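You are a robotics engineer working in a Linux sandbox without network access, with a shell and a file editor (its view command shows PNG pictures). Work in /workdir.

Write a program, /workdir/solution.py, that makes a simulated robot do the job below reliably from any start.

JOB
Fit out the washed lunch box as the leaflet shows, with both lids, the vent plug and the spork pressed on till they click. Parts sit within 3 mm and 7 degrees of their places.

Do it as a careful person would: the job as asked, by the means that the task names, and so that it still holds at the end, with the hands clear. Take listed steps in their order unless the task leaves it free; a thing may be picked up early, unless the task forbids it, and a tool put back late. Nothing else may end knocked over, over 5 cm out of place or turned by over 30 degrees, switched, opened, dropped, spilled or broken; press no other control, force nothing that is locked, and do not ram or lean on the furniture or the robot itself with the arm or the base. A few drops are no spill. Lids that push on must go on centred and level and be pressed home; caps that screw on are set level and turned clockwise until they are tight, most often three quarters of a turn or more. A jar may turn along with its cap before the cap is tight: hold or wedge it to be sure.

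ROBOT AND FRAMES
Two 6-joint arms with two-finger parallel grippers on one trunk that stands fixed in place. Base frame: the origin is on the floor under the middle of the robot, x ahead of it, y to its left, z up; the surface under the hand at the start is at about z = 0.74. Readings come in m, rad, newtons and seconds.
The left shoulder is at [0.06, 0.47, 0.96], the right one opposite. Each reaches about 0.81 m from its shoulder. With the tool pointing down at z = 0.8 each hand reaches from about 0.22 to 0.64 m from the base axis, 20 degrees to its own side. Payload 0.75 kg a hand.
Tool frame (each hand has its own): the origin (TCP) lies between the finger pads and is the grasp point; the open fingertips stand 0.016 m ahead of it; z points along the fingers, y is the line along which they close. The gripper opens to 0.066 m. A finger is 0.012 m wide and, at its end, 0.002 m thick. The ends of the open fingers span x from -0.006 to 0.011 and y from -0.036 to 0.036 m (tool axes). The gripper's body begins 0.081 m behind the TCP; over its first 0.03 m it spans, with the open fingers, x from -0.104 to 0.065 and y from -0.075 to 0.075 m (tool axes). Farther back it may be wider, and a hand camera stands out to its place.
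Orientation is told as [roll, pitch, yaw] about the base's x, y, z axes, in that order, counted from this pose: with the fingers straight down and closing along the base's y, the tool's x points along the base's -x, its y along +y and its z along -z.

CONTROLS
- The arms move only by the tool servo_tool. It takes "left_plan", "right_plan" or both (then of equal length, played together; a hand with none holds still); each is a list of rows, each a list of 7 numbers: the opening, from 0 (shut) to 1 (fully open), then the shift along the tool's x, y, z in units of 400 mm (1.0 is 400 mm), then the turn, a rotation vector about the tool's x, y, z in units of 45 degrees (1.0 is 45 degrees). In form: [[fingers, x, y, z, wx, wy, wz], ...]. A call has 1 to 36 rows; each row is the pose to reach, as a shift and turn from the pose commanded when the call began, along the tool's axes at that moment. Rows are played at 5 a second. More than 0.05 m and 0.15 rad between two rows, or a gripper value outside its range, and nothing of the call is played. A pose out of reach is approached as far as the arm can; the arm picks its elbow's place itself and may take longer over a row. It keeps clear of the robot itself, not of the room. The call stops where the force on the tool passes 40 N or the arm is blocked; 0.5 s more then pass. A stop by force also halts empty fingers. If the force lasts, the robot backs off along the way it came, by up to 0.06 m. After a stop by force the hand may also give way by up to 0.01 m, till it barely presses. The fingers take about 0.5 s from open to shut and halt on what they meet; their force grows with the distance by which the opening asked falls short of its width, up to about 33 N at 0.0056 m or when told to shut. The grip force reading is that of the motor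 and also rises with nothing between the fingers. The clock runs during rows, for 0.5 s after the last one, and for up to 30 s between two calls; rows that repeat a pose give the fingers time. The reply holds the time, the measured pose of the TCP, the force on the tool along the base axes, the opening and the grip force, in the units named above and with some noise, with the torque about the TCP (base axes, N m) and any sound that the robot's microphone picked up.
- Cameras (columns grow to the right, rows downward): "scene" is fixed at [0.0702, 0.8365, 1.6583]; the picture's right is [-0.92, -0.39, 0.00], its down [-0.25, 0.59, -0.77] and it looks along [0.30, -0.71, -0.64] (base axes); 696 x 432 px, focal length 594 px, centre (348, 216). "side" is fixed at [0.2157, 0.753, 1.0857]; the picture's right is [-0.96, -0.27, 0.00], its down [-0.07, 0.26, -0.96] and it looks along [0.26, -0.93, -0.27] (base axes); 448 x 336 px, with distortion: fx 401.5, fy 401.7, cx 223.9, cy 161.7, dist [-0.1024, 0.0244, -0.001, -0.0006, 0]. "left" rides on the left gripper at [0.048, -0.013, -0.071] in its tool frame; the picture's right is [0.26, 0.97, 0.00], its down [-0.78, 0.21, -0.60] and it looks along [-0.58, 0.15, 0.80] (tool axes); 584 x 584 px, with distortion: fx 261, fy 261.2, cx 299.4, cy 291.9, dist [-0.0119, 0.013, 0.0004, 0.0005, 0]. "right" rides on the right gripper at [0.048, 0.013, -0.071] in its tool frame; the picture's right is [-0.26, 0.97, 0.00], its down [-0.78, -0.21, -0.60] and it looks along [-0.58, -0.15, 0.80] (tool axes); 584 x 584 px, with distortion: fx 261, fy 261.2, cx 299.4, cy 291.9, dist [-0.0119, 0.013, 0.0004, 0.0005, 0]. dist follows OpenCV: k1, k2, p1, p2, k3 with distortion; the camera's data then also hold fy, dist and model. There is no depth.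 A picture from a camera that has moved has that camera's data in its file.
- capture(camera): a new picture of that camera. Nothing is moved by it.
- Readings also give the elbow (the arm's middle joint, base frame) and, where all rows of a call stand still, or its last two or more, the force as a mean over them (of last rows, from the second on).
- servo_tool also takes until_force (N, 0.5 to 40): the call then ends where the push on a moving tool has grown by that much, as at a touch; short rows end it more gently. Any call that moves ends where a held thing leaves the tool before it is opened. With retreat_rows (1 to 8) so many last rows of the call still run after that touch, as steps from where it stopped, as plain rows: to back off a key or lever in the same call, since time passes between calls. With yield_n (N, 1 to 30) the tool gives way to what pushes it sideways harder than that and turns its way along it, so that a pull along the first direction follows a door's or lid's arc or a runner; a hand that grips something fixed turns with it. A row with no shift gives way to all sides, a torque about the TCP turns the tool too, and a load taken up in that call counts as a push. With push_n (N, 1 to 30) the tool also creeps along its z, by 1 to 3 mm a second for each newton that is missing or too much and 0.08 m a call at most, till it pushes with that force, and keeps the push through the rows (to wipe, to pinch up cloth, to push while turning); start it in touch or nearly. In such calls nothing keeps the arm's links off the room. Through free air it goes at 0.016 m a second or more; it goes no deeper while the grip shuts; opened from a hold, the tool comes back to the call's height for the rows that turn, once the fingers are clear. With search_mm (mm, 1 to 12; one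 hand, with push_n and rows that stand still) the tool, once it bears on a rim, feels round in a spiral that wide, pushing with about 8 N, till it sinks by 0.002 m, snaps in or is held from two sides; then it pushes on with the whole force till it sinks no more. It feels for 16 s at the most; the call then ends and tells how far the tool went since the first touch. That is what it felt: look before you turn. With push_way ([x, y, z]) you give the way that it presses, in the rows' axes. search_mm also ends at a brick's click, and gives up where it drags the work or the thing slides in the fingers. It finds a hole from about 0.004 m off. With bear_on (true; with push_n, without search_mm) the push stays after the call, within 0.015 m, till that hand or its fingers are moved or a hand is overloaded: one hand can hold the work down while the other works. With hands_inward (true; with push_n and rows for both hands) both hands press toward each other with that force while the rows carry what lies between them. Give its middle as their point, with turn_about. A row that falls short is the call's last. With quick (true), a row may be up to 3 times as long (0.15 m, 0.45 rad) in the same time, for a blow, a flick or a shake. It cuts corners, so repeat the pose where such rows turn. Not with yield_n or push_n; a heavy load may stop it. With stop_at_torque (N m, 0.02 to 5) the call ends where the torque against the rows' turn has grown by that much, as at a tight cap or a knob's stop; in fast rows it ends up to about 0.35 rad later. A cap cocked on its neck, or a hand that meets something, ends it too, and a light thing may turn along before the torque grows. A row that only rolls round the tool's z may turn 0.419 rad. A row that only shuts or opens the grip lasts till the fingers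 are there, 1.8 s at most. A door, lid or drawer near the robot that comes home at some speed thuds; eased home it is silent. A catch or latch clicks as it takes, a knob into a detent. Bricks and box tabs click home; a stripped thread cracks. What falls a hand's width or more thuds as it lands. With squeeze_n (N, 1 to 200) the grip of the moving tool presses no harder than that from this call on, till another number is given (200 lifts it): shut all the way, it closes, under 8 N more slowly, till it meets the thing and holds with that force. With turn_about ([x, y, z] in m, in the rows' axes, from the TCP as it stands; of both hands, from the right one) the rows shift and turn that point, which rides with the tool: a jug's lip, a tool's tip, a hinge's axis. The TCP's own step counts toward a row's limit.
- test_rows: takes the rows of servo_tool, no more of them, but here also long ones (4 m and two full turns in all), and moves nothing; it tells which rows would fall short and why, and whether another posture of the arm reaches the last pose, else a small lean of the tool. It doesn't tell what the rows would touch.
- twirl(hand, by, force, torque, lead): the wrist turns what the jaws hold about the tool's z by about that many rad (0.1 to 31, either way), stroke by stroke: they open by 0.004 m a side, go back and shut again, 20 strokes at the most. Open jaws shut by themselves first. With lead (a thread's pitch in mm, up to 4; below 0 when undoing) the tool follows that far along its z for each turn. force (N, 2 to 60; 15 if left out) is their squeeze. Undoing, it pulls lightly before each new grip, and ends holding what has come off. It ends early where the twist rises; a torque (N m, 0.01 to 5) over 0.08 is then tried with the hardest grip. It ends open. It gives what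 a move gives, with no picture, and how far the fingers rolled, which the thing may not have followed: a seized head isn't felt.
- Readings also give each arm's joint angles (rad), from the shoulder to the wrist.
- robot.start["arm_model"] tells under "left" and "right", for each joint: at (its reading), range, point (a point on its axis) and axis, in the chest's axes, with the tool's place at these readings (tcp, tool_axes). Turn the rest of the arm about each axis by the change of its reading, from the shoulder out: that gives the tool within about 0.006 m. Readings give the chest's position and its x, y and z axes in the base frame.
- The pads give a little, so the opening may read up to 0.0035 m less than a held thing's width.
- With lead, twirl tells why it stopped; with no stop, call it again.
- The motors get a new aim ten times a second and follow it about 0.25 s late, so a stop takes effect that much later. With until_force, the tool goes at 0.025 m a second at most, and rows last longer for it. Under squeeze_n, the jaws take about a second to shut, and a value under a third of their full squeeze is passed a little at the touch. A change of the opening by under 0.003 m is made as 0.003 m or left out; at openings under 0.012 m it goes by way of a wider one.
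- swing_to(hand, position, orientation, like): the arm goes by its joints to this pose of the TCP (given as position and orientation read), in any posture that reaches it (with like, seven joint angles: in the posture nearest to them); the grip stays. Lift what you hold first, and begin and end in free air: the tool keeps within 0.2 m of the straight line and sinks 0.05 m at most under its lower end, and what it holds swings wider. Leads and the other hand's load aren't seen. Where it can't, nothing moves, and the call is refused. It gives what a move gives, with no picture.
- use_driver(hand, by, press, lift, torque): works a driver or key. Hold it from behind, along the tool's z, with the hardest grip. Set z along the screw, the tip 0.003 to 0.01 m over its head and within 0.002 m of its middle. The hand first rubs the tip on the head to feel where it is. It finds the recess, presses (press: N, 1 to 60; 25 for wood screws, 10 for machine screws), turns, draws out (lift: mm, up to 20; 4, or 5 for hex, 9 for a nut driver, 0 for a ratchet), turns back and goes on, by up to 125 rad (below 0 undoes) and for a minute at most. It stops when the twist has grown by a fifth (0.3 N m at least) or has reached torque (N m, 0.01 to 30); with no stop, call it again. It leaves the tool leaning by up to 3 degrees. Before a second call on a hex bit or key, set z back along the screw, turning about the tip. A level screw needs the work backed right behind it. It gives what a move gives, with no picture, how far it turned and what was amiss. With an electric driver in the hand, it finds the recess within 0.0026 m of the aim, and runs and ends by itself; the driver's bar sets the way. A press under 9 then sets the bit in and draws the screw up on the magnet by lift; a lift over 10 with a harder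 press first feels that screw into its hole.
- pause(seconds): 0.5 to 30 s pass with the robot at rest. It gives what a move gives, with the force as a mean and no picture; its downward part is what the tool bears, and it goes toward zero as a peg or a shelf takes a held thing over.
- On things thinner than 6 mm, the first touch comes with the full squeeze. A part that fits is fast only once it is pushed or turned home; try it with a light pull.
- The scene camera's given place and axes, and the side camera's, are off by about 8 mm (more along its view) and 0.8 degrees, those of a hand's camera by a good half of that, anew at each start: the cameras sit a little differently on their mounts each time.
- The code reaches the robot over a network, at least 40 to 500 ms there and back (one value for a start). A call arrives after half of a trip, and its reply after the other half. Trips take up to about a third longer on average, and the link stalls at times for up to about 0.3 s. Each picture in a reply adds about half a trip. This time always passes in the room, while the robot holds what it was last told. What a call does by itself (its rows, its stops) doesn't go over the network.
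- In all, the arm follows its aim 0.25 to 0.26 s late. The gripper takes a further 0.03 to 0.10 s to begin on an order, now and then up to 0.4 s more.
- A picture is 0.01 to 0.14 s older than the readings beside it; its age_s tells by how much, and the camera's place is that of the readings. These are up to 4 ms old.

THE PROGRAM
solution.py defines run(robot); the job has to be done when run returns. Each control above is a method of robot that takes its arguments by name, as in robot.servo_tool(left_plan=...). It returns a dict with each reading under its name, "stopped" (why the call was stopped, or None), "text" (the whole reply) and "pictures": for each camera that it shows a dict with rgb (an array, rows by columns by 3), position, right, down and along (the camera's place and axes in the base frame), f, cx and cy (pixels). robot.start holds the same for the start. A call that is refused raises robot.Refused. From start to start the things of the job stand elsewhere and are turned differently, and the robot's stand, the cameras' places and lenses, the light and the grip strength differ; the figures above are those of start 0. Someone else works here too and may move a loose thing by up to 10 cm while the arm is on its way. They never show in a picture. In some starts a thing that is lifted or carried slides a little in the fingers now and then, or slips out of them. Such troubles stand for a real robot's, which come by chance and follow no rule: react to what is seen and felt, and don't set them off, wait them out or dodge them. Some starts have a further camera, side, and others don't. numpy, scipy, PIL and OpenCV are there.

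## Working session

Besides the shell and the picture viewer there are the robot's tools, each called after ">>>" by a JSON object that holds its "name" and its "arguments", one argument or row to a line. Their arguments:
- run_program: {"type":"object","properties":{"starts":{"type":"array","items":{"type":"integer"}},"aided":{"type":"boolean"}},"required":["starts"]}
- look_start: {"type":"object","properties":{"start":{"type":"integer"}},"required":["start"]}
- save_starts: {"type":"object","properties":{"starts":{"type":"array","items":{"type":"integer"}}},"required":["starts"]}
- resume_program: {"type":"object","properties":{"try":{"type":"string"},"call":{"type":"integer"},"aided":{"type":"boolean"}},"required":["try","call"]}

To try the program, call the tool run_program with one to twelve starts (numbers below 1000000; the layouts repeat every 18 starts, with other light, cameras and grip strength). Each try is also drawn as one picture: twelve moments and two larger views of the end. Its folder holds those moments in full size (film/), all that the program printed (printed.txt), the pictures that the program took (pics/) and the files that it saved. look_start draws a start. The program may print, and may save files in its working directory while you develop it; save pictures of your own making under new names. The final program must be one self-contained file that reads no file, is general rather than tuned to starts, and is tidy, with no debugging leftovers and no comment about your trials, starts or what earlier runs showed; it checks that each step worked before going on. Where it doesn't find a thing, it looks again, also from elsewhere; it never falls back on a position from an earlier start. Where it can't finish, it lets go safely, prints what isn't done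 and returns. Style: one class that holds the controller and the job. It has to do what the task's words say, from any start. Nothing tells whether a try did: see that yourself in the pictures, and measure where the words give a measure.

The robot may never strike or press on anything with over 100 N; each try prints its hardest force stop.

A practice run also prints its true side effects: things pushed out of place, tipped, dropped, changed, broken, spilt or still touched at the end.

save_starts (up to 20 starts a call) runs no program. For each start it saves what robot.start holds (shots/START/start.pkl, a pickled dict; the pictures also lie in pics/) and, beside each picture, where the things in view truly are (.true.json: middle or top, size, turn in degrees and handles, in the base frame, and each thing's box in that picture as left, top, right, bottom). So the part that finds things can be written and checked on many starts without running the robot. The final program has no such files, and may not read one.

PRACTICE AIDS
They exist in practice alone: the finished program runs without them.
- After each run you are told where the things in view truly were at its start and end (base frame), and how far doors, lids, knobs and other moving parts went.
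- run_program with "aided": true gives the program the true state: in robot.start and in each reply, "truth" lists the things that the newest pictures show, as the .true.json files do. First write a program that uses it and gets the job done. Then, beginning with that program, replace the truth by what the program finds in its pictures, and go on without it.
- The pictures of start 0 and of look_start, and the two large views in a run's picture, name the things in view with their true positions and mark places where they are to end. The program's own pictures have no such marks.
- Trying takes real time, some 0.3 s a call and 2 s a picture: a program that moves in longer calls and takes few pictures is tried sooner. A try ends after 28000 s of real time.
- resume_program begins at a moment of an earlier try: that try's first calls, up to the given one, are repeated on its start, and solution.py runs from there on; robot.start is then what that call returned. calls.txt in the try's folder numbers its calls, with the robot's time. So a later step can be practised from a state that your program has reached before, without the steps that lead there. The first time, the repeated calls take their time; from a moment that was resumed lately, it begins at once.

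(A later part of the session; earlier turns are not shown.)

```bash
cd /workdir; ls; ls tools src; cat solution.py | head -50; wc -l src/*.py; ls runs | tail -5
```

```text
pics
runs
shots
solution.py
src
src_ctx8
src_ctx9
start0
tools
view
src:
a_head.py
b2_const.py
b_shapes.py
c_core.py
d_survey.py
e_plan.py
f_hand.py
g_job.py

tools:
__pycache__
build.sh
bundle.py
c1.py
c2.py
clean.py
col.py
dev.py
devjob.py
e1.py
e10.py
e11.py
e12.py
e13.py
e14.py
e2.py
e3.py
e9.py
ed.py
f1.py
f2.py
f3.py
final.py
final_035.py
g1.py
g2.py
g3.py
g4.py
g5.py
job.py
lags.pkl
lay.py
lay2.py
lf.sh
lg.sh
m1.py
m2.pkl
m2.py
m3.py
meas.py
mont.py
o1.py
o2.py
o3.py
o4.py
o5.py
o6.py
off.py
p1.py
p2.py
plan.py
show.py
showh.py
showlog.py
slips.py
slips2.py
stub.py
t1.py
t10.py
t11.py
t12.py
t13.py
t14.py
t15.py
t16.py
t17.py
t18.py
t19.py
t2.py
t20.py
t3.py
t30.py
t31.py
t32.py
t33.py
t34.py
t35.py
t36.py
t37.py
t38.py
t4.py
t5.py
t6.py
t7.py
t8.py
t9.py
v1.py
v2.py
v3.py
v4.py
v5.py
v6.py
v7.py
vis.py
import sys; sys.path.insert(0,'/workdir/tools')
from devjob import *
def body(J,T):
    for n in DIVIDERS:
        if n not in J.handled: continue
        for a in range(3):
            try:
                J.let_go();J.fit_part(n);J.stage(n);break
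            except RuntimeError as e: print('Setback:',n,e);print('NOW',tinfo(T,n));mark(J,T,'setback')
def run(robot): full(robot,find_mark(robot,'036'),body)
   222 src/a_head.py
    32 src/b2_const.py
   116 src/b_shapes.py
   499 src/c_core.py
   297 src/d_survey.py
   321 src/e_plan.py
   411 src/f_hand.py
   144 src/g_job.py
  2042 total
036_start9
037_start15
038_start13
039_start4
040_start9
```

```bash
cd /workdir; cat src/a_head.py src/b2_const.py src/b_shapes.py
```

```text
"""Fit out the lunch box as its leaflet shows.

Poses are 4 x 4 matrices in metres. The shapes of the things are given in millimetres, in frames
at the middle of their undersides. The hand cameras fit these shapes to the pictures; the same
fits tell how far the arms truly are from their readings.
"""
from copy import copy
from types import SimpleNamespace

import cv2
import numpy as np
from numpy.linalg import inv, norm
from scipy.optimize import least_squares
from scipy.spatial.distance import cdist

MM = 0.001
DEG = np.pi / 180
TABLE = 0.74
HANDS = ("left", "right")

# ---------------------------------------------------------------- geometry


def turn(vector):
    """Rotation matrices of rotation vectors."""
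    vector = np.asarray(vector, float)
    angle = norm(vector, axis=-1)[..., None, None]
    cross = np.cross(np.eye(3), vector[..., None, :])
    return (np.eye(3) + np.sinc(angle / np.pi) * cross
            + 0.5 * np.sinc(angle / (2 * np.pi)) ** 2 * cross @ cross)


def turn_of(matrix):
    """Rotation vector of a rotation by less than half a turn."""
    axis = 0.5 * (matrix[[2, 0, 1], [1, 2, 0]] - matrix[[1, 2, 0], [2, 0, 1]])
    return axis / np.sinc(np.arctan2(norm(axis), 0.5 * (np.trace(matrix) - 1)) / np.pi)


def about(axis, angle):
    """Rotation about the x (0), y (1) or z (2) axis."""
    return turn(np.multiply.outer(angle, np.eye(3)[axis]))


def frame(rotation=np.eye(3), position=(0, 0, 0)):
    shape = np.broadcast_shapes(np.shape(rotation)[:-2], np.shape(position)[:-1])
    pose = np.zeros(shape + (4, 4))
    pose[..., :3, :3], pose[..., :3, 3], pose[..., 3, 3] = rotation, position, 1
    return pose


def level(x, y, z=TABLE, yaw=0.0):
    return frame(about(2, yaw), np.stack(np.broadcast_arrays(x, y, z), -1))


def nudge(step):
    """Pose of a shift and a rotation vector."""
    return frame(turn(step[3:]), step[:3])


def step_of(pose):
    return np.r_[pose[:3, 3], turn_of(pose[:3, :3])]


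def raised(pose, height):
    return frame(position=(0, 0, height)) @ pose


def apply(pose, points):
    return points @ np.swapaxes(pose[..., :3, :3], -1, -2) + pose[..., None, :3, 3]


def yaw_of(pose):
    return np.arctan2(pose[..., 1, 0], pose[..., 0, 0])


def lean_of(pose):
    return np.arccos(np.clip(pose[..., 2, 2], -1, 1))


def flatten(pose, z=None):
    return level(pose[0, 3], pose[1, 3], pose[2, 3] if z is None else z, yaw_of(pose))


def wrap(angle):
    return (angle + np.pi) % (2 * np.pi) - np.pi


def ramp(value, low, high):
    return np.clip((value - low) / (high - low), 0, 1)


# ---------------------------------------------------------------- arms

SHOULDER = {"left": np.array([0.06, 0.47, 0.96]), "right": np.array([0.06, -0.47, 0.96])}
UPPER_ARM, UPPER_BEND, FOREARM, WRIST_TO_TOOL = np.hypot(0.3, 0.06), np.arctan2(0.06, 0.3), 0.3, 0.1997
JOINT_LOW = np.array([-1.6, -1.1, 0.42, -1.7, 0.25, -2.75])
JOINT_HIGH = np.array([1.6, 1.195, 3.0, 1.7, 2.1, 2.75])
STIFFNESS = np.array([80.0, 390, 320, 45, 105, 50])
CORRECTION = np.array([4, 0.01, 0.01, 5, 6, 10]) / 1000
DOWN = np.diag([-1.0, 1, -1])
FULL_OPENING = 0.066
PAD = np.array([0.0034, 0, 0.016])      # middle of the fingertips in the tool frame


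def tool_pose(hand, joints):
    """Waist, shoulder, elbow, forearm roll, wrist pitch and tool roll to the tool's pose."""
    q = np.moveaxis(joints, -1, 0)
    waist = about(2, q[0])
    forearm = waist @ about(1, q[1] + q[2])
    tool = forearm @ about(2, q[3]) @ about(1, q[4]) @ about(2, q[5])
    upper = waist @ about(1, q[1] + UPPER_BEND)
    return frame(tool, SHOULDER[hand] + UPPER_ARM * upper[..., 2] + FOREARM * forearm[..., 2]
                 + WRIST_TO_TOOL * tool[..., 2])


def joints_of(hand, pose):
    """Inverse of tool_pose; out of reach the elbow comes out nearly straight."""
    x, y, z = np.moveaxis(pose[..., :3, 3] - WRIST_TO_TOOL * pose[..., :3, 2] - SHOULDER[hand], -1, 0)
    bend = (x * x + y * y + z * z - UPPER_ARM ** 2 - FOREARM ** 2) / (2 * UPPER_ARM * FOREARM)
    waist, elbow = np.arctan2(y, x), np.arccos(np.clip(bend, -1, 0.98))
    shoulder = (np.arctan2(np.hypot(x, y), z)
                - np.arctan2(FOREARM * np.sin(elbow), UPPER_ARM + FOREARM * np.cos(elbow)))
    wrist = about(1, -shoulder - elbow) @ about(2, -waist) @ pose[..., :3, :3]
    return np.stack([waist, shoulder - UPPER_BEND, elbow + UPPER_BEND,
                     np.arctan2(wrist[..., 1, 2], wrist[..., 0, 2]), lean_of(wrist),
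                     np.arctan2(wrist[..., 2, 1], -wrist[..., 2, 0])], -1)


def jacobian(hand, joints, point):
    """Shift of a point of the tool, and its turn, by each joint."""
    pose, moved = tool_pose(hand, joints), tool_pose(hand, joints + 1e-6 * np.eye(6))
    return np.array([np.r_[(each - pose)[:3] @ np.r_[point, 1], turn_of(each[:3, :3] @ pose[:3, :3].T)]
                     for each in moved]).T / 1e-6


def pointing(yaw, lean=0.0, toward=0.0):
    """Tool down and turned by yaw, with the fingertips then leant toward an azimuth."""
    return about(2, toward) @ about(1, -lean) @ about(2, yaw - toward) @ DOWN


def finger(opening, side, part):
    """Corners of a finger's tapered end, or of its root, in the tool frame."""
    sections = {"end": ((16, -1.6, 8.3, 0, 1.8), (-24, -15.4, 16.6, 3.6, 18.4)),
                "shank": ((-24, -15.4, 16.6, 1, 18.4), (-45, -21, 22, 1, 26)),
                "root": ((-33, 10, 19, 0, 21), (-40, 10, 25, 0, 23), (-47, -21, 28, 0, 26),
                         (-62, -21, 28, 0, 34))}[part]
    return np.array([(x * MM, side * (opening / 2 + y * MM), z * MM) for z, x0, x1, y0, y1 in sections
                     for x in (x0, x1) for y in (y0, y1)])


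def grid(x, y, z):
    return np.stack(np.meshgrid(x, y, z), -1).reshape(-1, 3) * MM


GRIPPER_BODY = np.vstack([grid(np.linspace(-104, 65, 10), np.linspace(-75, 75, 9), -81),
                          grid((45, 65), (-30, -10, 10, 30), -60), grid((-104, 65), (-75, 0, 75), (-111, -135))])


def gripper(opening):
    """Points on the gripper's underside, and how much room each needs."""
    corners = np.array([finger(opening, side, part) for side in (-1, 1) for part in ("end", "shank")])
    points = np.linspace(corners[:, :4], corners[:, 4:], 7)
    points = np.linspace(points[..., :2, :], points[..., 2:, :], 3).reshape(-1, 3)
    return np.vstack([points, GRIPPER_BODY]), np.r_[np.zeros(len(points)), np.full(len(GRIPPER_BODY), 0.008)]


def gap_between(giver, taker):
    """How far two grippers at these poses stay apart when one passes a divider to the other."""
    (first, first_room), (second, second_room) = gripper(0.044), gripper(0.034)
    return (cdist(apply(giver, first), apply(taker, second)) - first_room[:, None] - second_room).min()


# ---------------------------------------------------------------- shapes

# hue, its tolerance (degrees), and the saturations between which a pixel comes to count
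COLOURS = {"teal": (180, 18, 0.1, 0.5), "pale teal": (176, 26, 0.09, 0.2),
           "green": (72, 16, 0.4, 0.6), "yellow": (44, 7.5, 0.55, 0.7),
           "blue": (215, 14, 0.25, 0.45), "red": (5, 9, 0.35, 0.55),
           "orange": (24, 9, 0.5, 0.66), "wood": (31, 9, 0.25, 0.4), "pink": (343, 12, 0.17, 0.32)}


def circle(radius, z, x=0, y=0):
    angle = np.linspace(0, 2 * np.pi, 40, endpoint=False)
    return np.c_[x + radius * np.cos(angle), y + radius * np.sin(angle), np.full(40, z)] * MM


def rounded(half_x, half_y, radius, z, x=0, y=0):
    angle = (np.arange(4)[:, None] + np.linspace(0, 1, 5)).ravel() * np.pi / 2
    corner = np.repeat([(1, 1), (-1, 1), (-1, -1), (1, -1)], 5, 0) * (half_x - radius, half_y - radius)
    return np.c_[corner + radius * np.c_[np.cos(angle), np.sin(angle)] + (x, y), np.full(20, z)] * MM


def pillow(half_x, half_y, radius, low, high, x=0):
    """A block with all its edges rounded."""
    return np.vstack([rounded(half_x - radius * (1 - c), half_y - radius * (1 - c), radius * c, z, x)
                      for c, s in ((1, 0), (0.87, 0.5), (0.5, 0.87), (0.02, 1))
                      for z in (low + radius * (1 - s), high - radius * (1 - s))])


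def block(x, y, z):
    """Corners of a block from its ranges."""
    return np.array([(a, b, c) for a in x for b in y for c in z], float) * MM


def lump(colour, *points):
    """A convex piece, seen by its outline."""
    return SimpleNamespace(colour=colour, points=np.vstack(points), hole=False)


def hole(colour, *points):
    """A convex piece or an opening, seen by the colour round it."""
    return SimpleNamespace(colour=colour, points=np.vstack(points), hole=True)


def shape(pieces, solids, symmetry, glass=()):
    """Solids are blocks that hide and obstruct, glass only obstructs; symmetry is the least turn
    that changes nothing."""
    bounds = np.array([(solid.min(0), solid.max(0)) for solid in (*solids, *glass)])
    turns = frame(about(2, np.arange(0, 360, symmetry or 15) * DEG))
    return SimpleNamespace(pieces=pieces, solids=bounds, opaque=bounds[:len(solids)], symmetry=symmetry, turns=turns,
                           size=bounds[:, 1].max(0) - bounds[:, 0].min(0))

ROW_UNITS = np.array([0.4] * 3 + [np.pi / 4] * 3)
MOUNT_SPREAD = np.array([3 * MM, 3 * MM, 7 * MM, 0.4 * DEG, 0.4 * DEG, 0.4 * DEG])
MOUNT_FLOOR = np.array([0.3 * MM, 0.3 * MM, 0.4 * MM, 0.12 * DEG, 0.12 * DEG, 0.12 * DEG])
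ERROR_SPREAD = np.r_[np.array([1.2, 0.4, 0.4, 4, 2.5, 0.8]) * DEG, 6 * MM, 6 * MM, 4 * MM, MOUNT_SPREAD]
SIGHTING_FLOOR = np.array([0.4 * MM, 0.4 * MM, 0.4 * MM, 0.15 * DEG, 0.15 * DEG, 0.15 * DEG])
STANDING = np.array([10 * MM, 10 * MM, 0.7 * MM, 0.3 * DEG, 0.3 * DEG, 10 * DEG])
LOOSE = np.array([20 * MM, 20 * MM, 20 * MM, 5 * DEG, 5 * DEG, 10 * DEG])

FEET = {"long divider": (0.01,), "short divider": (0.01,), "spork": (0.012, 0)}
WORKSPACE = np.array([(0.2, -0.62), (0.74, 0.48)])
CALIBRATION_VIEWS = ((0, 10, 0.2), (-80, 20, 0.2), (-140, 10, 0.24), (140, 25, 0.24), (70, 10, 0.2), (0, 35, 0.22))
LOW_VIEWS = np.array([frame(pointing(yaw, 40 * DEG, yaw), about(2, yaw) @ (-back, 0, height))
                      for yaw in np.arange(0, 360, 20) * DEG for back, height in ((0.03, 0.045), (0.06, 0.08))])
SAFE_HEIGHT = 0.9
UPRIGHT = np.eye(3)
MEETINGS = np.array([frame(about(2, yaw * DEG) @ about(0, tilt * DEG), (x, y, 0.92))
                     for x in (0.28, 0.34, 0.4) for y in (-0.06, 0, 0.06)
                     for yaw in range(0, 360, 15) for tilt in (-54, -45, -36, 36, 45, 54)])
LEAFLET_WIDTH, LEAFLET_SLOPE = 0.42, 0.4
PARKED = {hand: frame(pointing(0), (0.36, SHOULDER[hand][1], 1.02)) for hand in HANDS}
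LIFT = 0.03
SHOVE = 0.06
ROOM = {"rack": 0.012, "lid": 0.012, "long divider": 0.012, "short divider": 0.012}
BLEEDING = 0.3
UNMOVED = np.array([1.5 * MM, 1.5 * MM, 0.7 * MM, 0.3 * DEG, 0.3 * DEG, 1 * DEG])
IN_HAND = np.array([0.4 * MM, 0.3 * MM, 0.3 * MM, 0.3 * DEG, 0.3 * DEG, 0.3 * DEG])
GUIDED = np.array([0.7 * MM, 0.4 * MM, 1.0 * MM, 0.7 * DEG, 1.5 * DEG, 0.3 * DEG])
SEATED = np.array([1.5 * MM, 1.5 * MM, 0.5 * MM, 0.2 * DEG, 0.2 * DEG, 2 * DEG])
PICKED = np.array([1.2 * MM, 0.6 * MM, 0.8 * MM, 0.6 * DEG, 0.7 * DEG, 0.7 * DEG])
SLIPPED = np.array([1.0 * MM, 0.3 * MM, 1.0 * MM, 0.1 * DEG, 0.7 * DEG, 0.1 * DEG])
PASSED = np.array([2 * MM, 2 * MM, 2 * MM, 0.4 * DEG, 0.4 * DEG, 0.4 * DEG])
ROW6 = np.array([MM] * 3 + [DEG] * 3)  #dev

def divider(colour, half, *ribs):
    plate = block((-half, half), (-1.5, 1.5), (0, 36))
    tab = np.vstack([block((-17, 17), (-1.5, 1.5), (36,)), block((-13, 13), (-1.5, 1.5), (48,))])
    return shape([lump(colour, piece) for piece in (plate, tab, *ribs)], [plate, tab, *ribs],
                 360 if ribs else 180)


SHAPES = {
    "box": shape(
        [lump("teal", rounded(93, 59, 9.8, 60), rounded(93, 59, 9.5, 4.8)),
         hole("teal", circle(23.2, 11.8, 49, -29), circle(23.2, 4, 49, -29))],
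        [block((-93, 93), y, (0, 60)) for y in ((-59, -56.5), (56.5, 59))]
        + [block(x, (-59, 59), (0, 60)) for x in ((-93, -90.5), (90.5, 93))]
        + [block((2, 14), y, (0, 45)) for y in ((-57, -50), (50, 57))] + [block((84, 91), (-6, 6), (0, 45))], 360),
    "pot": shape([lump("white", circle(19, 40)), hole("white", circle(16, 40))],
                 [block((-19, 19), (-19, 19), (0, 40))], 0),
    "pot lid": shape([lump("red", circle(22.5, 0), circle(22.5, 12))],
                     [block((-21, 21), (-21, 21), (0, 12))], 0),
    "long divider": divider("green", 55.5, block((-4.5, 4.5), (-7.5, -1.5), (0, 36))),
    "short divider": divider("yellow", 39.5),
    "ice pack": shape([lump("blue", pillow(21, 47, 4, 0, 22))], [block((-21, 21), (-47, 47), (0, 22))], 180),
    "lid": shape(
        [lump("teal", rounded(36, 6.9, 3.5, 11.5), pillow(36, 6.9, 3.7, 26, 34)),
         lump("teal", circle(10, 10, 0, 36), circle(10, 18.4, 0, 36))]
        + [lump("teal", block((x - 4.9, x + 4.9), (-36 + 7.6 * side, -36 + 10 * side), (10, 16.2)))
           for x in (-48, 8) for side in (-1, 1)]
        + [lump("teal", block((71.2 * side, 74 * side), (-43, -29), (10, 16))) for side in (-1, 1)]
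        + [lump("pale teal", block((-80, 80), (51.1 * side, 55.6 * side), (5.8,))) for side in (-1, 1)]
        + [lump("pale teal", block((85.1 * side, 89.6 * side), (-46, 46), (5.8,))) for side in (-1, 1)],
        [block((-36, 36), (-7, 7), (10, 34)), block((-7, 7), (29, 43), (10, 18))], 360,
        glass=[block((-95, 95), (-61, 61), (6, 10))]),
    "plug": shape([lump("pink", circle(10, 8.7), circle(10, 20)), lump("pink", circle(3.5, 0), circle(5.5, 2), circle(5.5, 9))],
                  [block((-10, 10), (-10, 10), (9, 20))], 0),
    "spork": shape(
        [lump("orange", pillow(48.3, 6.4, 3.1, 4.8, 11.5, -21.7)),
         lump("orange", *(block((x,), (-y, y), z) for x, y, z in (
             (24.3, 6.5, (0, 7.3)), (38, 14.6, (1,)), (51, 15.9, (3.5,)), (70, 12.2, (2.5,)))))],
        [block((-70, 25), (-6.4, 6.4), (5, 11)), block((25, 70), (-16, 16), (0, 6))], 360),
    "rack": shape([lump("wood", block((-62, 62), (-45, 45), (0, 10)))],
                  [block((-62, 62), (-45, 45), (0, 10))], 180,
                  glass=[block((x - 9, x + 9), (y - 8, y + 8), (10, 30)) for x in (-30, 30) for y in (-22, 22)]),
}
VEILED_BOX = [lump("tint", SHAPES["box"].pieces[0].points)]


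def pinches(*spots, most=45):
    """Tool poses that pinch a thing at (x, y, z), closing across a yaw, with every lean up to the most."""
    leans = np.arange(-most, most + 1, 5) * DEG
    return np.concatenate([frame(pointing(yaw * DEG, leans, yaw * DEG), np.array(spot) * MM)
                           for *spot, yaw in spots]) @ frame(position=(0, 0, 0.003) - PAD)


def handling(width, gap, release, *spots, most=45):
    """How wide a thing is at its grips, and how much wider the fingers open to take it and to let it go."""
    return SimpleNamespace(width=width * MM, gap=gap * MM, release=release * MM, sink=0,
                           grips=pinches(*spots, most=most))


def by_the_edges(*places):
    """Grips across the height of a divider that lies on either face, at these places along it.
    The fingers sink on till they touch what it lies on."""
    how = handling(36, 12, 8, (0, 0, 3, 0), (0, 0, 3, 180), most=35)
    how.sink = 6 * MM
    how.grips = np.concatenate([frame(about(0, face * DEG), np.array((side * x, 0, 18)) * MM) @ how.grips
                                for x in places for side in (-1, 1) for face in (-90, 90)])
    return how


HANDLING = {
    "box": handling(2.5, 16, 9, *((x, y, 44, yaw) for x in (-40, -16, 34) for y in (-57.8, 57.8) for yaw in (0, 180)),
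                    *((x, y, 44, yaw) for x, y in ((-91.8, 0), (91.8, 26)) for yaw in (-90, 90))),
    "pot": handling(38, 16, 8, (0, 0, 26, 0)),
    "pot lid": handling(45, 14, 8, (0, 0, 5.5, 0)),
    "long divider": handling(9, 16, 8, (0, -3, 27, 0), (0, -3, 27, 180)),
    "short divider": handling(3, 16, 9, (0, 0, 35, 0)),
    "ice pack": handling(42, 14, 5, (0, 0, 12, 90)),
    "lid": handling(14, 16, 10, (0, 0, 18, 0), (0, 0, 18, 180)),
    "plug": handling(20, 16, 8, (0, 0, 14, 0)),
    "spork": handling(13, 14, 8, (-14, 0, 6.5, 0), (-14, 0, 6.5, 180)),
}
# for the parts that can fall over
RIGHTING = {"long divider": by_the_edges(30, 44), "short divider": by_the_edges(28),
            "plug": handling(20, 16, 8, (0, 0, 13, 90), most=145)}


def resting(name, tilt):
    """A part tipped about its x axis, with its middle over the origin and its lowest point at that height."""
    corners = apply(frame(about(0, tilt)), np.vstack([piece.points for piece in SHAPES[name].pieces]))
    return frame(about(0, tilt), (0, -(corners[:, 1].max() + corners[:, 1].min()) / 2, -corners[:, 2].min()))


def seat(host, x, y, z, yaw, stops, within, skew=0, drop=0, clicks=False):
    """A part's place in its host; the heights above it at which it is lined up, and under which it
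    has entered. A part as long as its gap passes the rim skewed. One for whose grip there is no room
    is let go in its guides, and drops."""
    return SimpleNamespace(host=host, pose=level(x * MM, y * MM, z * MM, yaw * DEG), stops=np.array(stops) * MM,
                           within=within * MM, skew=skew * DEG, drop=drop * MM, clicks=clicks)


# in the leaflet's order
SEATS = {
    "pot": seat("box", 49, -29, 4, 0, (66, 16), 4),
    "pot lid": seat("pot", 0, 0, 32, 0, (35, 16), 4, clicks=True),
    "long divider": seat("box", 8, 0, 4, 90, (64, 51), 18, skew=16, drop=9),
    "short divider": seat("box", 50, 0, 4, 0, (64, 52), 22, skew=20, drop=13),
    "ice pack": seat("box", -43, 0, 4, 0, (66, 18), 4),
    "lid": seat("box", 0, 0, 54.5, 0, (45, 14), 4, clicks=True),
    "plug": seat("lid", 0, 36, 10, 0, (30, 14), 7.2, clicks=True),
    "spork": seat("lid", 0, -36, 10, 0, (30, 15), 5, clicks=True),
}
PRESSING = {name: pinches(*((x, 0, top + 3, yaw) for yaw in range(90, 450, every))) for name, x, top, every in (
    ("pot lid", 0, 12, 30), ("long divider", 0, 48, 180), ("short divider", 0, 48, 180),
    ("lid", 0, 34, 30), ("plug", 0, 20, 30), ("spork", -14, 11.5, 90))}
DIVIDERS = ("long divider", "short divider")
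SMALL_PARTS = ("pot", "pot lid", "ice pack", "plug")
```

```bash
cd /workdir; cat src/c_core.py | head -270
```

```text
class LunchBoxJob:
    def __init__(self, robot):
        self.robot = robot
        self.reading = robot.start
        self.arms = {hand: self.new_arm(hand) for hand in HANDS}
        self.where = {}             # last known poses of the loose things
        self.lying = {}             # how they rest: their poses over a level frame on the table
        self.fitted = {}            # poses of the fitted parts in the box
        self.handled = set()        # things that have been in the fingers, and so may have fallen
        self.handling = dict(HANDLING)
        self.sightings = []         # poses of the box in the hand cameras, for the calibration
        self.snaps = 0              # clicks heard so far
        self.clicked = set()        # parts that were heard to click home
        self.done = []              # parts that were seen to sit in their places
        self.mapped, self.maps = None, {}       # the picture last searched for colours, and its colour maps
        self.leaflet = self.table_edge = self.rack_home = None

    def note(self, *words):  #dev
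        print(f"[{len(self.robot.calls)}]", *(np.round(w / (ROW6 if len(w) == 6 else MM), 1) if isinstance(w, np.ndarray) else round(w, 2) if isinstance(w, float) else w for w in words))  #dev

    def new_arm(self, hand):
        """Errors are 6 joint offsets, a shift of the shoulder and 6 of the camera's mount."""
        pose = self.read_pose(hand)
        return SimpleNamespace(
            aim=joints_of(hand, pose), adrift=True, goal=pose, opening=self.reading[hand + "_width"],
            held=None, grip=None, source=None, in_view=0,
            mount=inv(pose) @ self.picture_pose(self.robot.start["pictures"][hand]),
            cast=np.ones(3, np.float32), errors=np.zeros(15), mount_seen=np.zeros(6), mount_weight=np.diag(1 / MOUNT_SPREAD))

    # ------------------------------------------------------------ readings and true poses

    def read_pose(self, hand):
        roll, pitch, yaw = self.reading[hand + "_orientation"]
        return frame(about(2, yaw) @ about(1, pitch) @ about(0, roll) @ DOWN, self.reading[hand + "_position"])

    @staticmethod
    def picture_pose(picture):
        u, _, v = np.linalg.svd(np.stack([picture["right"], picture["down"], picture["along"]], 1))
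        return frame(u @ v, picture["position"])

    def true_pose(self, hand, joints, errors=None):
        errors = self.arms[hand].errors if errors is None else errors
        return frame(position=errors[6:9]) @ tool_pose(hand, joints + errors[:6])

    def joints_for(self, hand, pose):
        """The joint readings at which the tool truly has this pose."""
        errors = self.arms[hand].errors
        return joints_of(hand, frame(position=-errors[6:9]) @ pose) - errors[:6]

    def joints(self, hand):
        return joints_of(hand, self.read_pose(hand))

    def tool(self, hand):
        return self.true_pose(hand, self.joints(hand))

    def camera(self, view):
        arm = self.arms[view.hand]
        return self.true_pose(view.hand, view.joints) @ arm.mount @ nudge(arm.errors[9:])

    def slack(self, hand, pose):
        """How far the joints stay from their limits; negative out of reach."""
        joints = self.joints_for(hand, pose)
        return np.minimum(joints - JOINT_LOW, JOINT_HIGH - joints).min(-1)

    # ------------------------------------------------------------ motion

    def play(self, hand, path, opening=None, **options):
        """Command a list of joint positions; tells whether it ran to its end."""
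        arm = self.arms[hand]
        arm.opening = arm.opening if opening is None else opening
        for first in range(0, len(path), 36):
            batch = np.array(path[first:first + 36])
            rows = [[min(arm.opening / FULL_OPENING, 1.0), *(step_of(step) / ROW_UNITS).tolist()]
                    for step in inv(tool_pose(hand, arm.aim)) @ tool_pose(hand, batch)]
            self.reading = self.robot.servo_tool(**{hand + "_plan": rows}, **options)
            self.snaps += self.reading["text"].count("snap")
            if "heard" in self.reading["text"]: self.note(self.reading["text"][self.reading["text"].index("heard"):])  #dev
            arm.aim = batch[-1]
            if self.reading["stopped"]:
                self.note("STOPPED", self.reading["stopped"])  #dev
                for each in HANDS:
                    self.lose_aim(each)
                if arm.held and "left the tool" in self.reading["stopped"]:
                    raise RuntimeError(f"the {arm.held} slipped out of the fingers")
                return False
            if "out of reach" in self.reading["text"]:
                self.note("SHORT")  #dev
                self.lose_aim(hand)
                return False
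        return True

    def lose_aim(self, hand):
        """After a stop of either hand, or a row that fell short, the commanded pose can only be guessed."""
        arm, now = self.arms[hand], self.joints(hand)
        arm.aim, arm.goal, arm.adrift = now - self.lag(hand, now, 0), self.tool(hand), True

    def anchor(self, hand):
        """Make sure of the commanded pose by an absolute move to it."""
        aim = tool_pose(hand, self.arms[hand].aim)
        tilt = aim[:3, :3] @ DOWN
        orientation = [np.arctan2(tilt[2, 1], tilt[2, 2]), -np.arcsin(tilt[2, 0]), yaw_of(tilt)]
        self.reading = self.robot.swing_to(hand=hand, position=aim[:3, 3].tolist(),
                                           orientation=[float(angle) for angle in orientation])
        self.arms[hand].adrift = False

    def follow(self, hand, waypoints, stride=0.04, **options):
        """Go through joint positions in rows that are short enough, and come to rest."""
        path = [self.arms[hand].aim]
        for waypoint in waypoints:
            line = tool_pose(hand, np.linspace(path[-1], waypoint, 9))
            steps = np.array([step_of(step) for step in inv(line[:-1]) @ line[1:]])
            rows = 8 * max(norm(steps[:, :3], axis=1).max() / stride, norm(steps[:, 3:], axis=1).max() / 0.135)
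            path += list(np.linspace(path[-1], waypoint, int(rows) + 2)[1:])
        return self.play(hand, path[1:] + path[-1:], **options)

    @staticmethod
    def lag(hand, joints, direction):
        """How far the joints trail their aims when they move this way; most where they lift the arm."""
        lever = norm(tool_pose(hand, joints)[:2, 3] - SHOULDER[hand][:2])
        return (np.array([0, 0.003 + 0.035 * lever, 0.008, 0, 0.002, 0])
                - np.sign(direction) * np.array([0.002, 0.005 + 0.019 * lever, 0.005, 0.002, 0.002, 0.002]))

    def move(self, hand, *goals):
        """Go by the joints through free air."""
        arm, waypoints = self.arms[hand], []
        last = self.joints(hand)
        lag = np.clip(last - arm.aim, self.lag(hand, last, 1), self.lag(hand, last, -1))
        for goal in goals:
            joints = self.joints_for(hand, goal)
            lag = lag + ramp(abs(joints - last), 0.002, 0.008) * (self.lag(hand, joints, joints - last) - lag)
            waypoints.append(joints - lag)
            last = joints
        arm.goal = goals[-1]
        if not self.follow(hand, waypoints) or norm(self.miss(hand)[:3]) > 0.045:
            self.lose_aim(hand)
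            raise RuntimeError(f"the {hand} arm was held up on its way")
        if arm.adrift:
            self.anchor(hand)

    def rise(self, hand, height, steer=0, axes=UPRIGHT):
        """Go straight up or down the last of the axes from where the tool is, taking up the joints' play first."""
        arm, now, tool = self.arms[hand], self.joints(hand), self.tool(hand)
        heights = np.linspace(0, height, 2 + int(abs(height) / 0.012))
        path = self.joints_for(hand, frame(position=np.outer(heights, axes[:, 2])) @ tool)
        way = np.sign(path[-1] - path[0]) * (abs(path[-1] - path[0]) > 0.002)
        play = way * np.maximum(way * (now - self.lag(hand, now, way) - arm.aim) - 0.002, 0)
        return self.follow(hand, arm.aim + steer + play + path[int(abs(play).max() < 0.005):] - path[0])

    def relax(self, hand):
        """Stop pushing, and stay."""
        arm, now = self.arms[hand], self.joints(hand)
        arm.goal = self.tool(hand)
        self.follow(hand, [now - self.lag(hand, now, 0)])

    def working_point(self, hand):
        """The middle of the held thing's underside, or else of the fingertips, in the tool frame."""
        arm = self.arms[hand]
        return inv(arm.grip)[:3, 3] if arm.held else PAD

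    def miss(self, hand, axes=UPRIGHT):
        """Shift of the working point and turn that would bring the tool to its goal, in these axes."""
        goal, tool = self.arms[hand].goal, self.tool(hand)
        shift = (goal - tool)[:3] @ np.r_[self.working_point(hand), 1]
        return np.r_[shift @ axes, turn_of(goal[:3, :3] @ tool[:3, :3].T) @ axes]

    def steering(self, hand, axes):
        """The step of the waist and the wrist, which have little play, that brings the tool over its goal."""
        weights = 1 / np.array([0.2 * MM, 0.2 * MM, np.inf, 0.8 * DEG, 0.8 * DEG, 0.2 * DEG])
        slopes = weights[:, None] * np.kron(np.eye(2), axes.T) @ jacobian(hand, self.joints(hand), self.working_point(hand))
        miss = self.miss(hand, axes)
        step = np.linalg.solve(slopes.T @ slopes + np.diag(CORRECTION ** -2), slopes.T @ (weights * miss))
        return np.clip(step, -0.025, 0.025) * (0.6 + 0.4 * ramp(norm(miss[:2]), 1.5 * MM, 4 * MM))

    def lower(self, hand, goal, tolerance, stride=0.015, axes=UPRIGHT):
        """Come down the last of the axes onto a goal, steering on the way; false if the tool is held up."""
        arm, resting, behind = self.arms[hand], False, 0.0
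        arm.goal, free = goal, min(self.reading[hand + "_wrist_force"] @ axes[:, 2], 3)
        for _ in range(40):
            miss = self.miss(hand, axes)
            height, off = -miss[2], max(norm(miss[:2]), 0.1 * abs(miss[5])) / tolerance
            if height > 0.002 and off < 1.3 + height / 0.006:
                step = min(stride, max(height - 0.006, 0.003), height - 0.0005)
                if not self.rise(hand, -step, self.steering(hand, axes), axes):
                    return False
                short, force = step - height - self.miss(hand, axes)[2], self.reading[hand + "_wrist_force"] @ axes[:, 2]
                resting, behind = False, max(0.0, 0.8 * behind + short)
                self.note("    down", self.miss(hand, axes), self.reading[hand + "_wrist_force"])  #dev
                if behind > 0.008 or (behind > 0.0025 and force > free + 4):
                    return False
                free = force if behind < 0.001 else free
            elif off > 1:
                now, step = self.joints(hand), self.steering(hand, axes)
                step[1:3] = 0 if resting else (now - self.lag(hand, now, 0) - arm.aim)[1:3]
                self.follow(hand, [arm.aim + step])
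                resting, tolerance = True, 1.08 * tolerance
            else:
                break
        self.note("  lowered", _, self.miss(hand, axes))  #dev
        return True

    def approach(self, hand, goal, tolerance, stride=0.015):
        """Get over a goal through free air, and come down onto it."""
        self.arms[hand].goal = goal
        miss = self.miss(hand)
        if norm(miss[:2]) > 0.005 or norm(miss[3:]) > 2.5 * DEG or miss[2] > 0.003:
            self.move(hand, self.within_reach(hand, raised(goal, max(0.01, -miss[2]))))
        return self.lower(hand, goal, tolerance, stride)

    def set_opening(self, hand, opening, **options):
        self.play(hand, [self.arms[hand].aim] * 2, opening, **options)
        return self.reading[hand + "_width"]

    # ------------------------------------------------------------ pictures

    def look(self, hand):
        """A white-balanced picture of the hand's camera, with the fingers masked."""
        picture = self.robot.capture(camera=hand)["pictures"][hand]
        return self.view_of(hand, picture, self.reading[hand + "_width"])  #dev

    def view_of(self, hand, picture, opening):  #dev
        opening = self.reading[hand + "_width"]
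        image = picture["rgb"].astype(np.float32)
        grey = image[::4, ::4].reshape(-1, 3)
        grey = grey[(np.ptp(grey, axis=1) < 0.25 * grey.max(1)) & (grey.min(1) > 40) & (grey.max(1) < 230)]
        if len(grey) > 2500:
            self.arms[hand].cast = np.median(grey / grey.mean(1, keepdims=True), 0)
        image = cv2.GaussianBlur(image / self.arms[hand].cast, (0, 0), 0.7)
        view = SimpleNamespace(
            hand=hand, image=image, hsv=cv2.cvtColor(image, cv2.COLOR_RGB2HSV), opening=opening,
            joints=self.joints(hand),
            focal=np.array([picture["f"], picture.get("fy", picture["f"])]),
            centre=np.array([picture["cx"], picture["cy"]]) - 0.5, distortion=picture.get("dist", np.zeros(5)))
        self.mask_fingers(view)
        return view

    def mask_fingers(self, view):
        arm = self.arms[view.hand]
        seen_from = inv(arm.mount @ nudge(arm.errors[9:]))
        fingers = [apply(seen_from, finger(view.opening, side, part))
                   for side in (-1, 1) for part in ("end", "shank", "root")]
        view.fingers = cv2.dilate(self.paint(view, fingers), np.ones((7, 7), np.uint8))

    @staticmethod
    def project(view, points):
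        """Pixels of points in the camera's frame."""
        x, y = np.moveaxis(points[..., :2] / np.maximum(points[..., 2:], 0.004), -1, 0)
        k1, k2, p1, p2, k3 = view.distortion
        square = np.minimum(x * x + y * y, 3)
        radial = 1 + square * (k1 + square * (k2 + square * k3))
        return view.centre + view.focal * np.stack([x * radial + 2 * p1 * x * y + p2 * (square + 2 * x * x),
                                                    y * radial + 2 * p2 * x * y + p1 * (square + 2 * y * y)], -1)

    def ground(self, view, pixels, height):
        """Where the rays of these pixels meet a level plane."""
        camera = self.camera(view)
        rays = np.c_[(pixels - view.centre) / view.focal, np.ones(len(pixels))]
        for _ in range(2):
            rays[:, :2] += (pixels - self.project(view, rays)) / view.focal
        rays = rays @ camera[:3, :3].T
        return camera[:3, 3] + rays * ((height - camera[2, 3]) / np.minimum(rays[:, 2:], -0.05))

    def paint(self, view, lumps):
        """Mask of convex point sets in the camera's frame."""
        mask = np.zeros(view.image.shape[:2], np.uint8)
        for points in lumps:
            corners = np.round(8 * self.project(view, points)).astype(np.int32)
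            cv2.fillConvexPoly(mask, cv2.convexHull(corners), 1, shift=3)
        return mask
```

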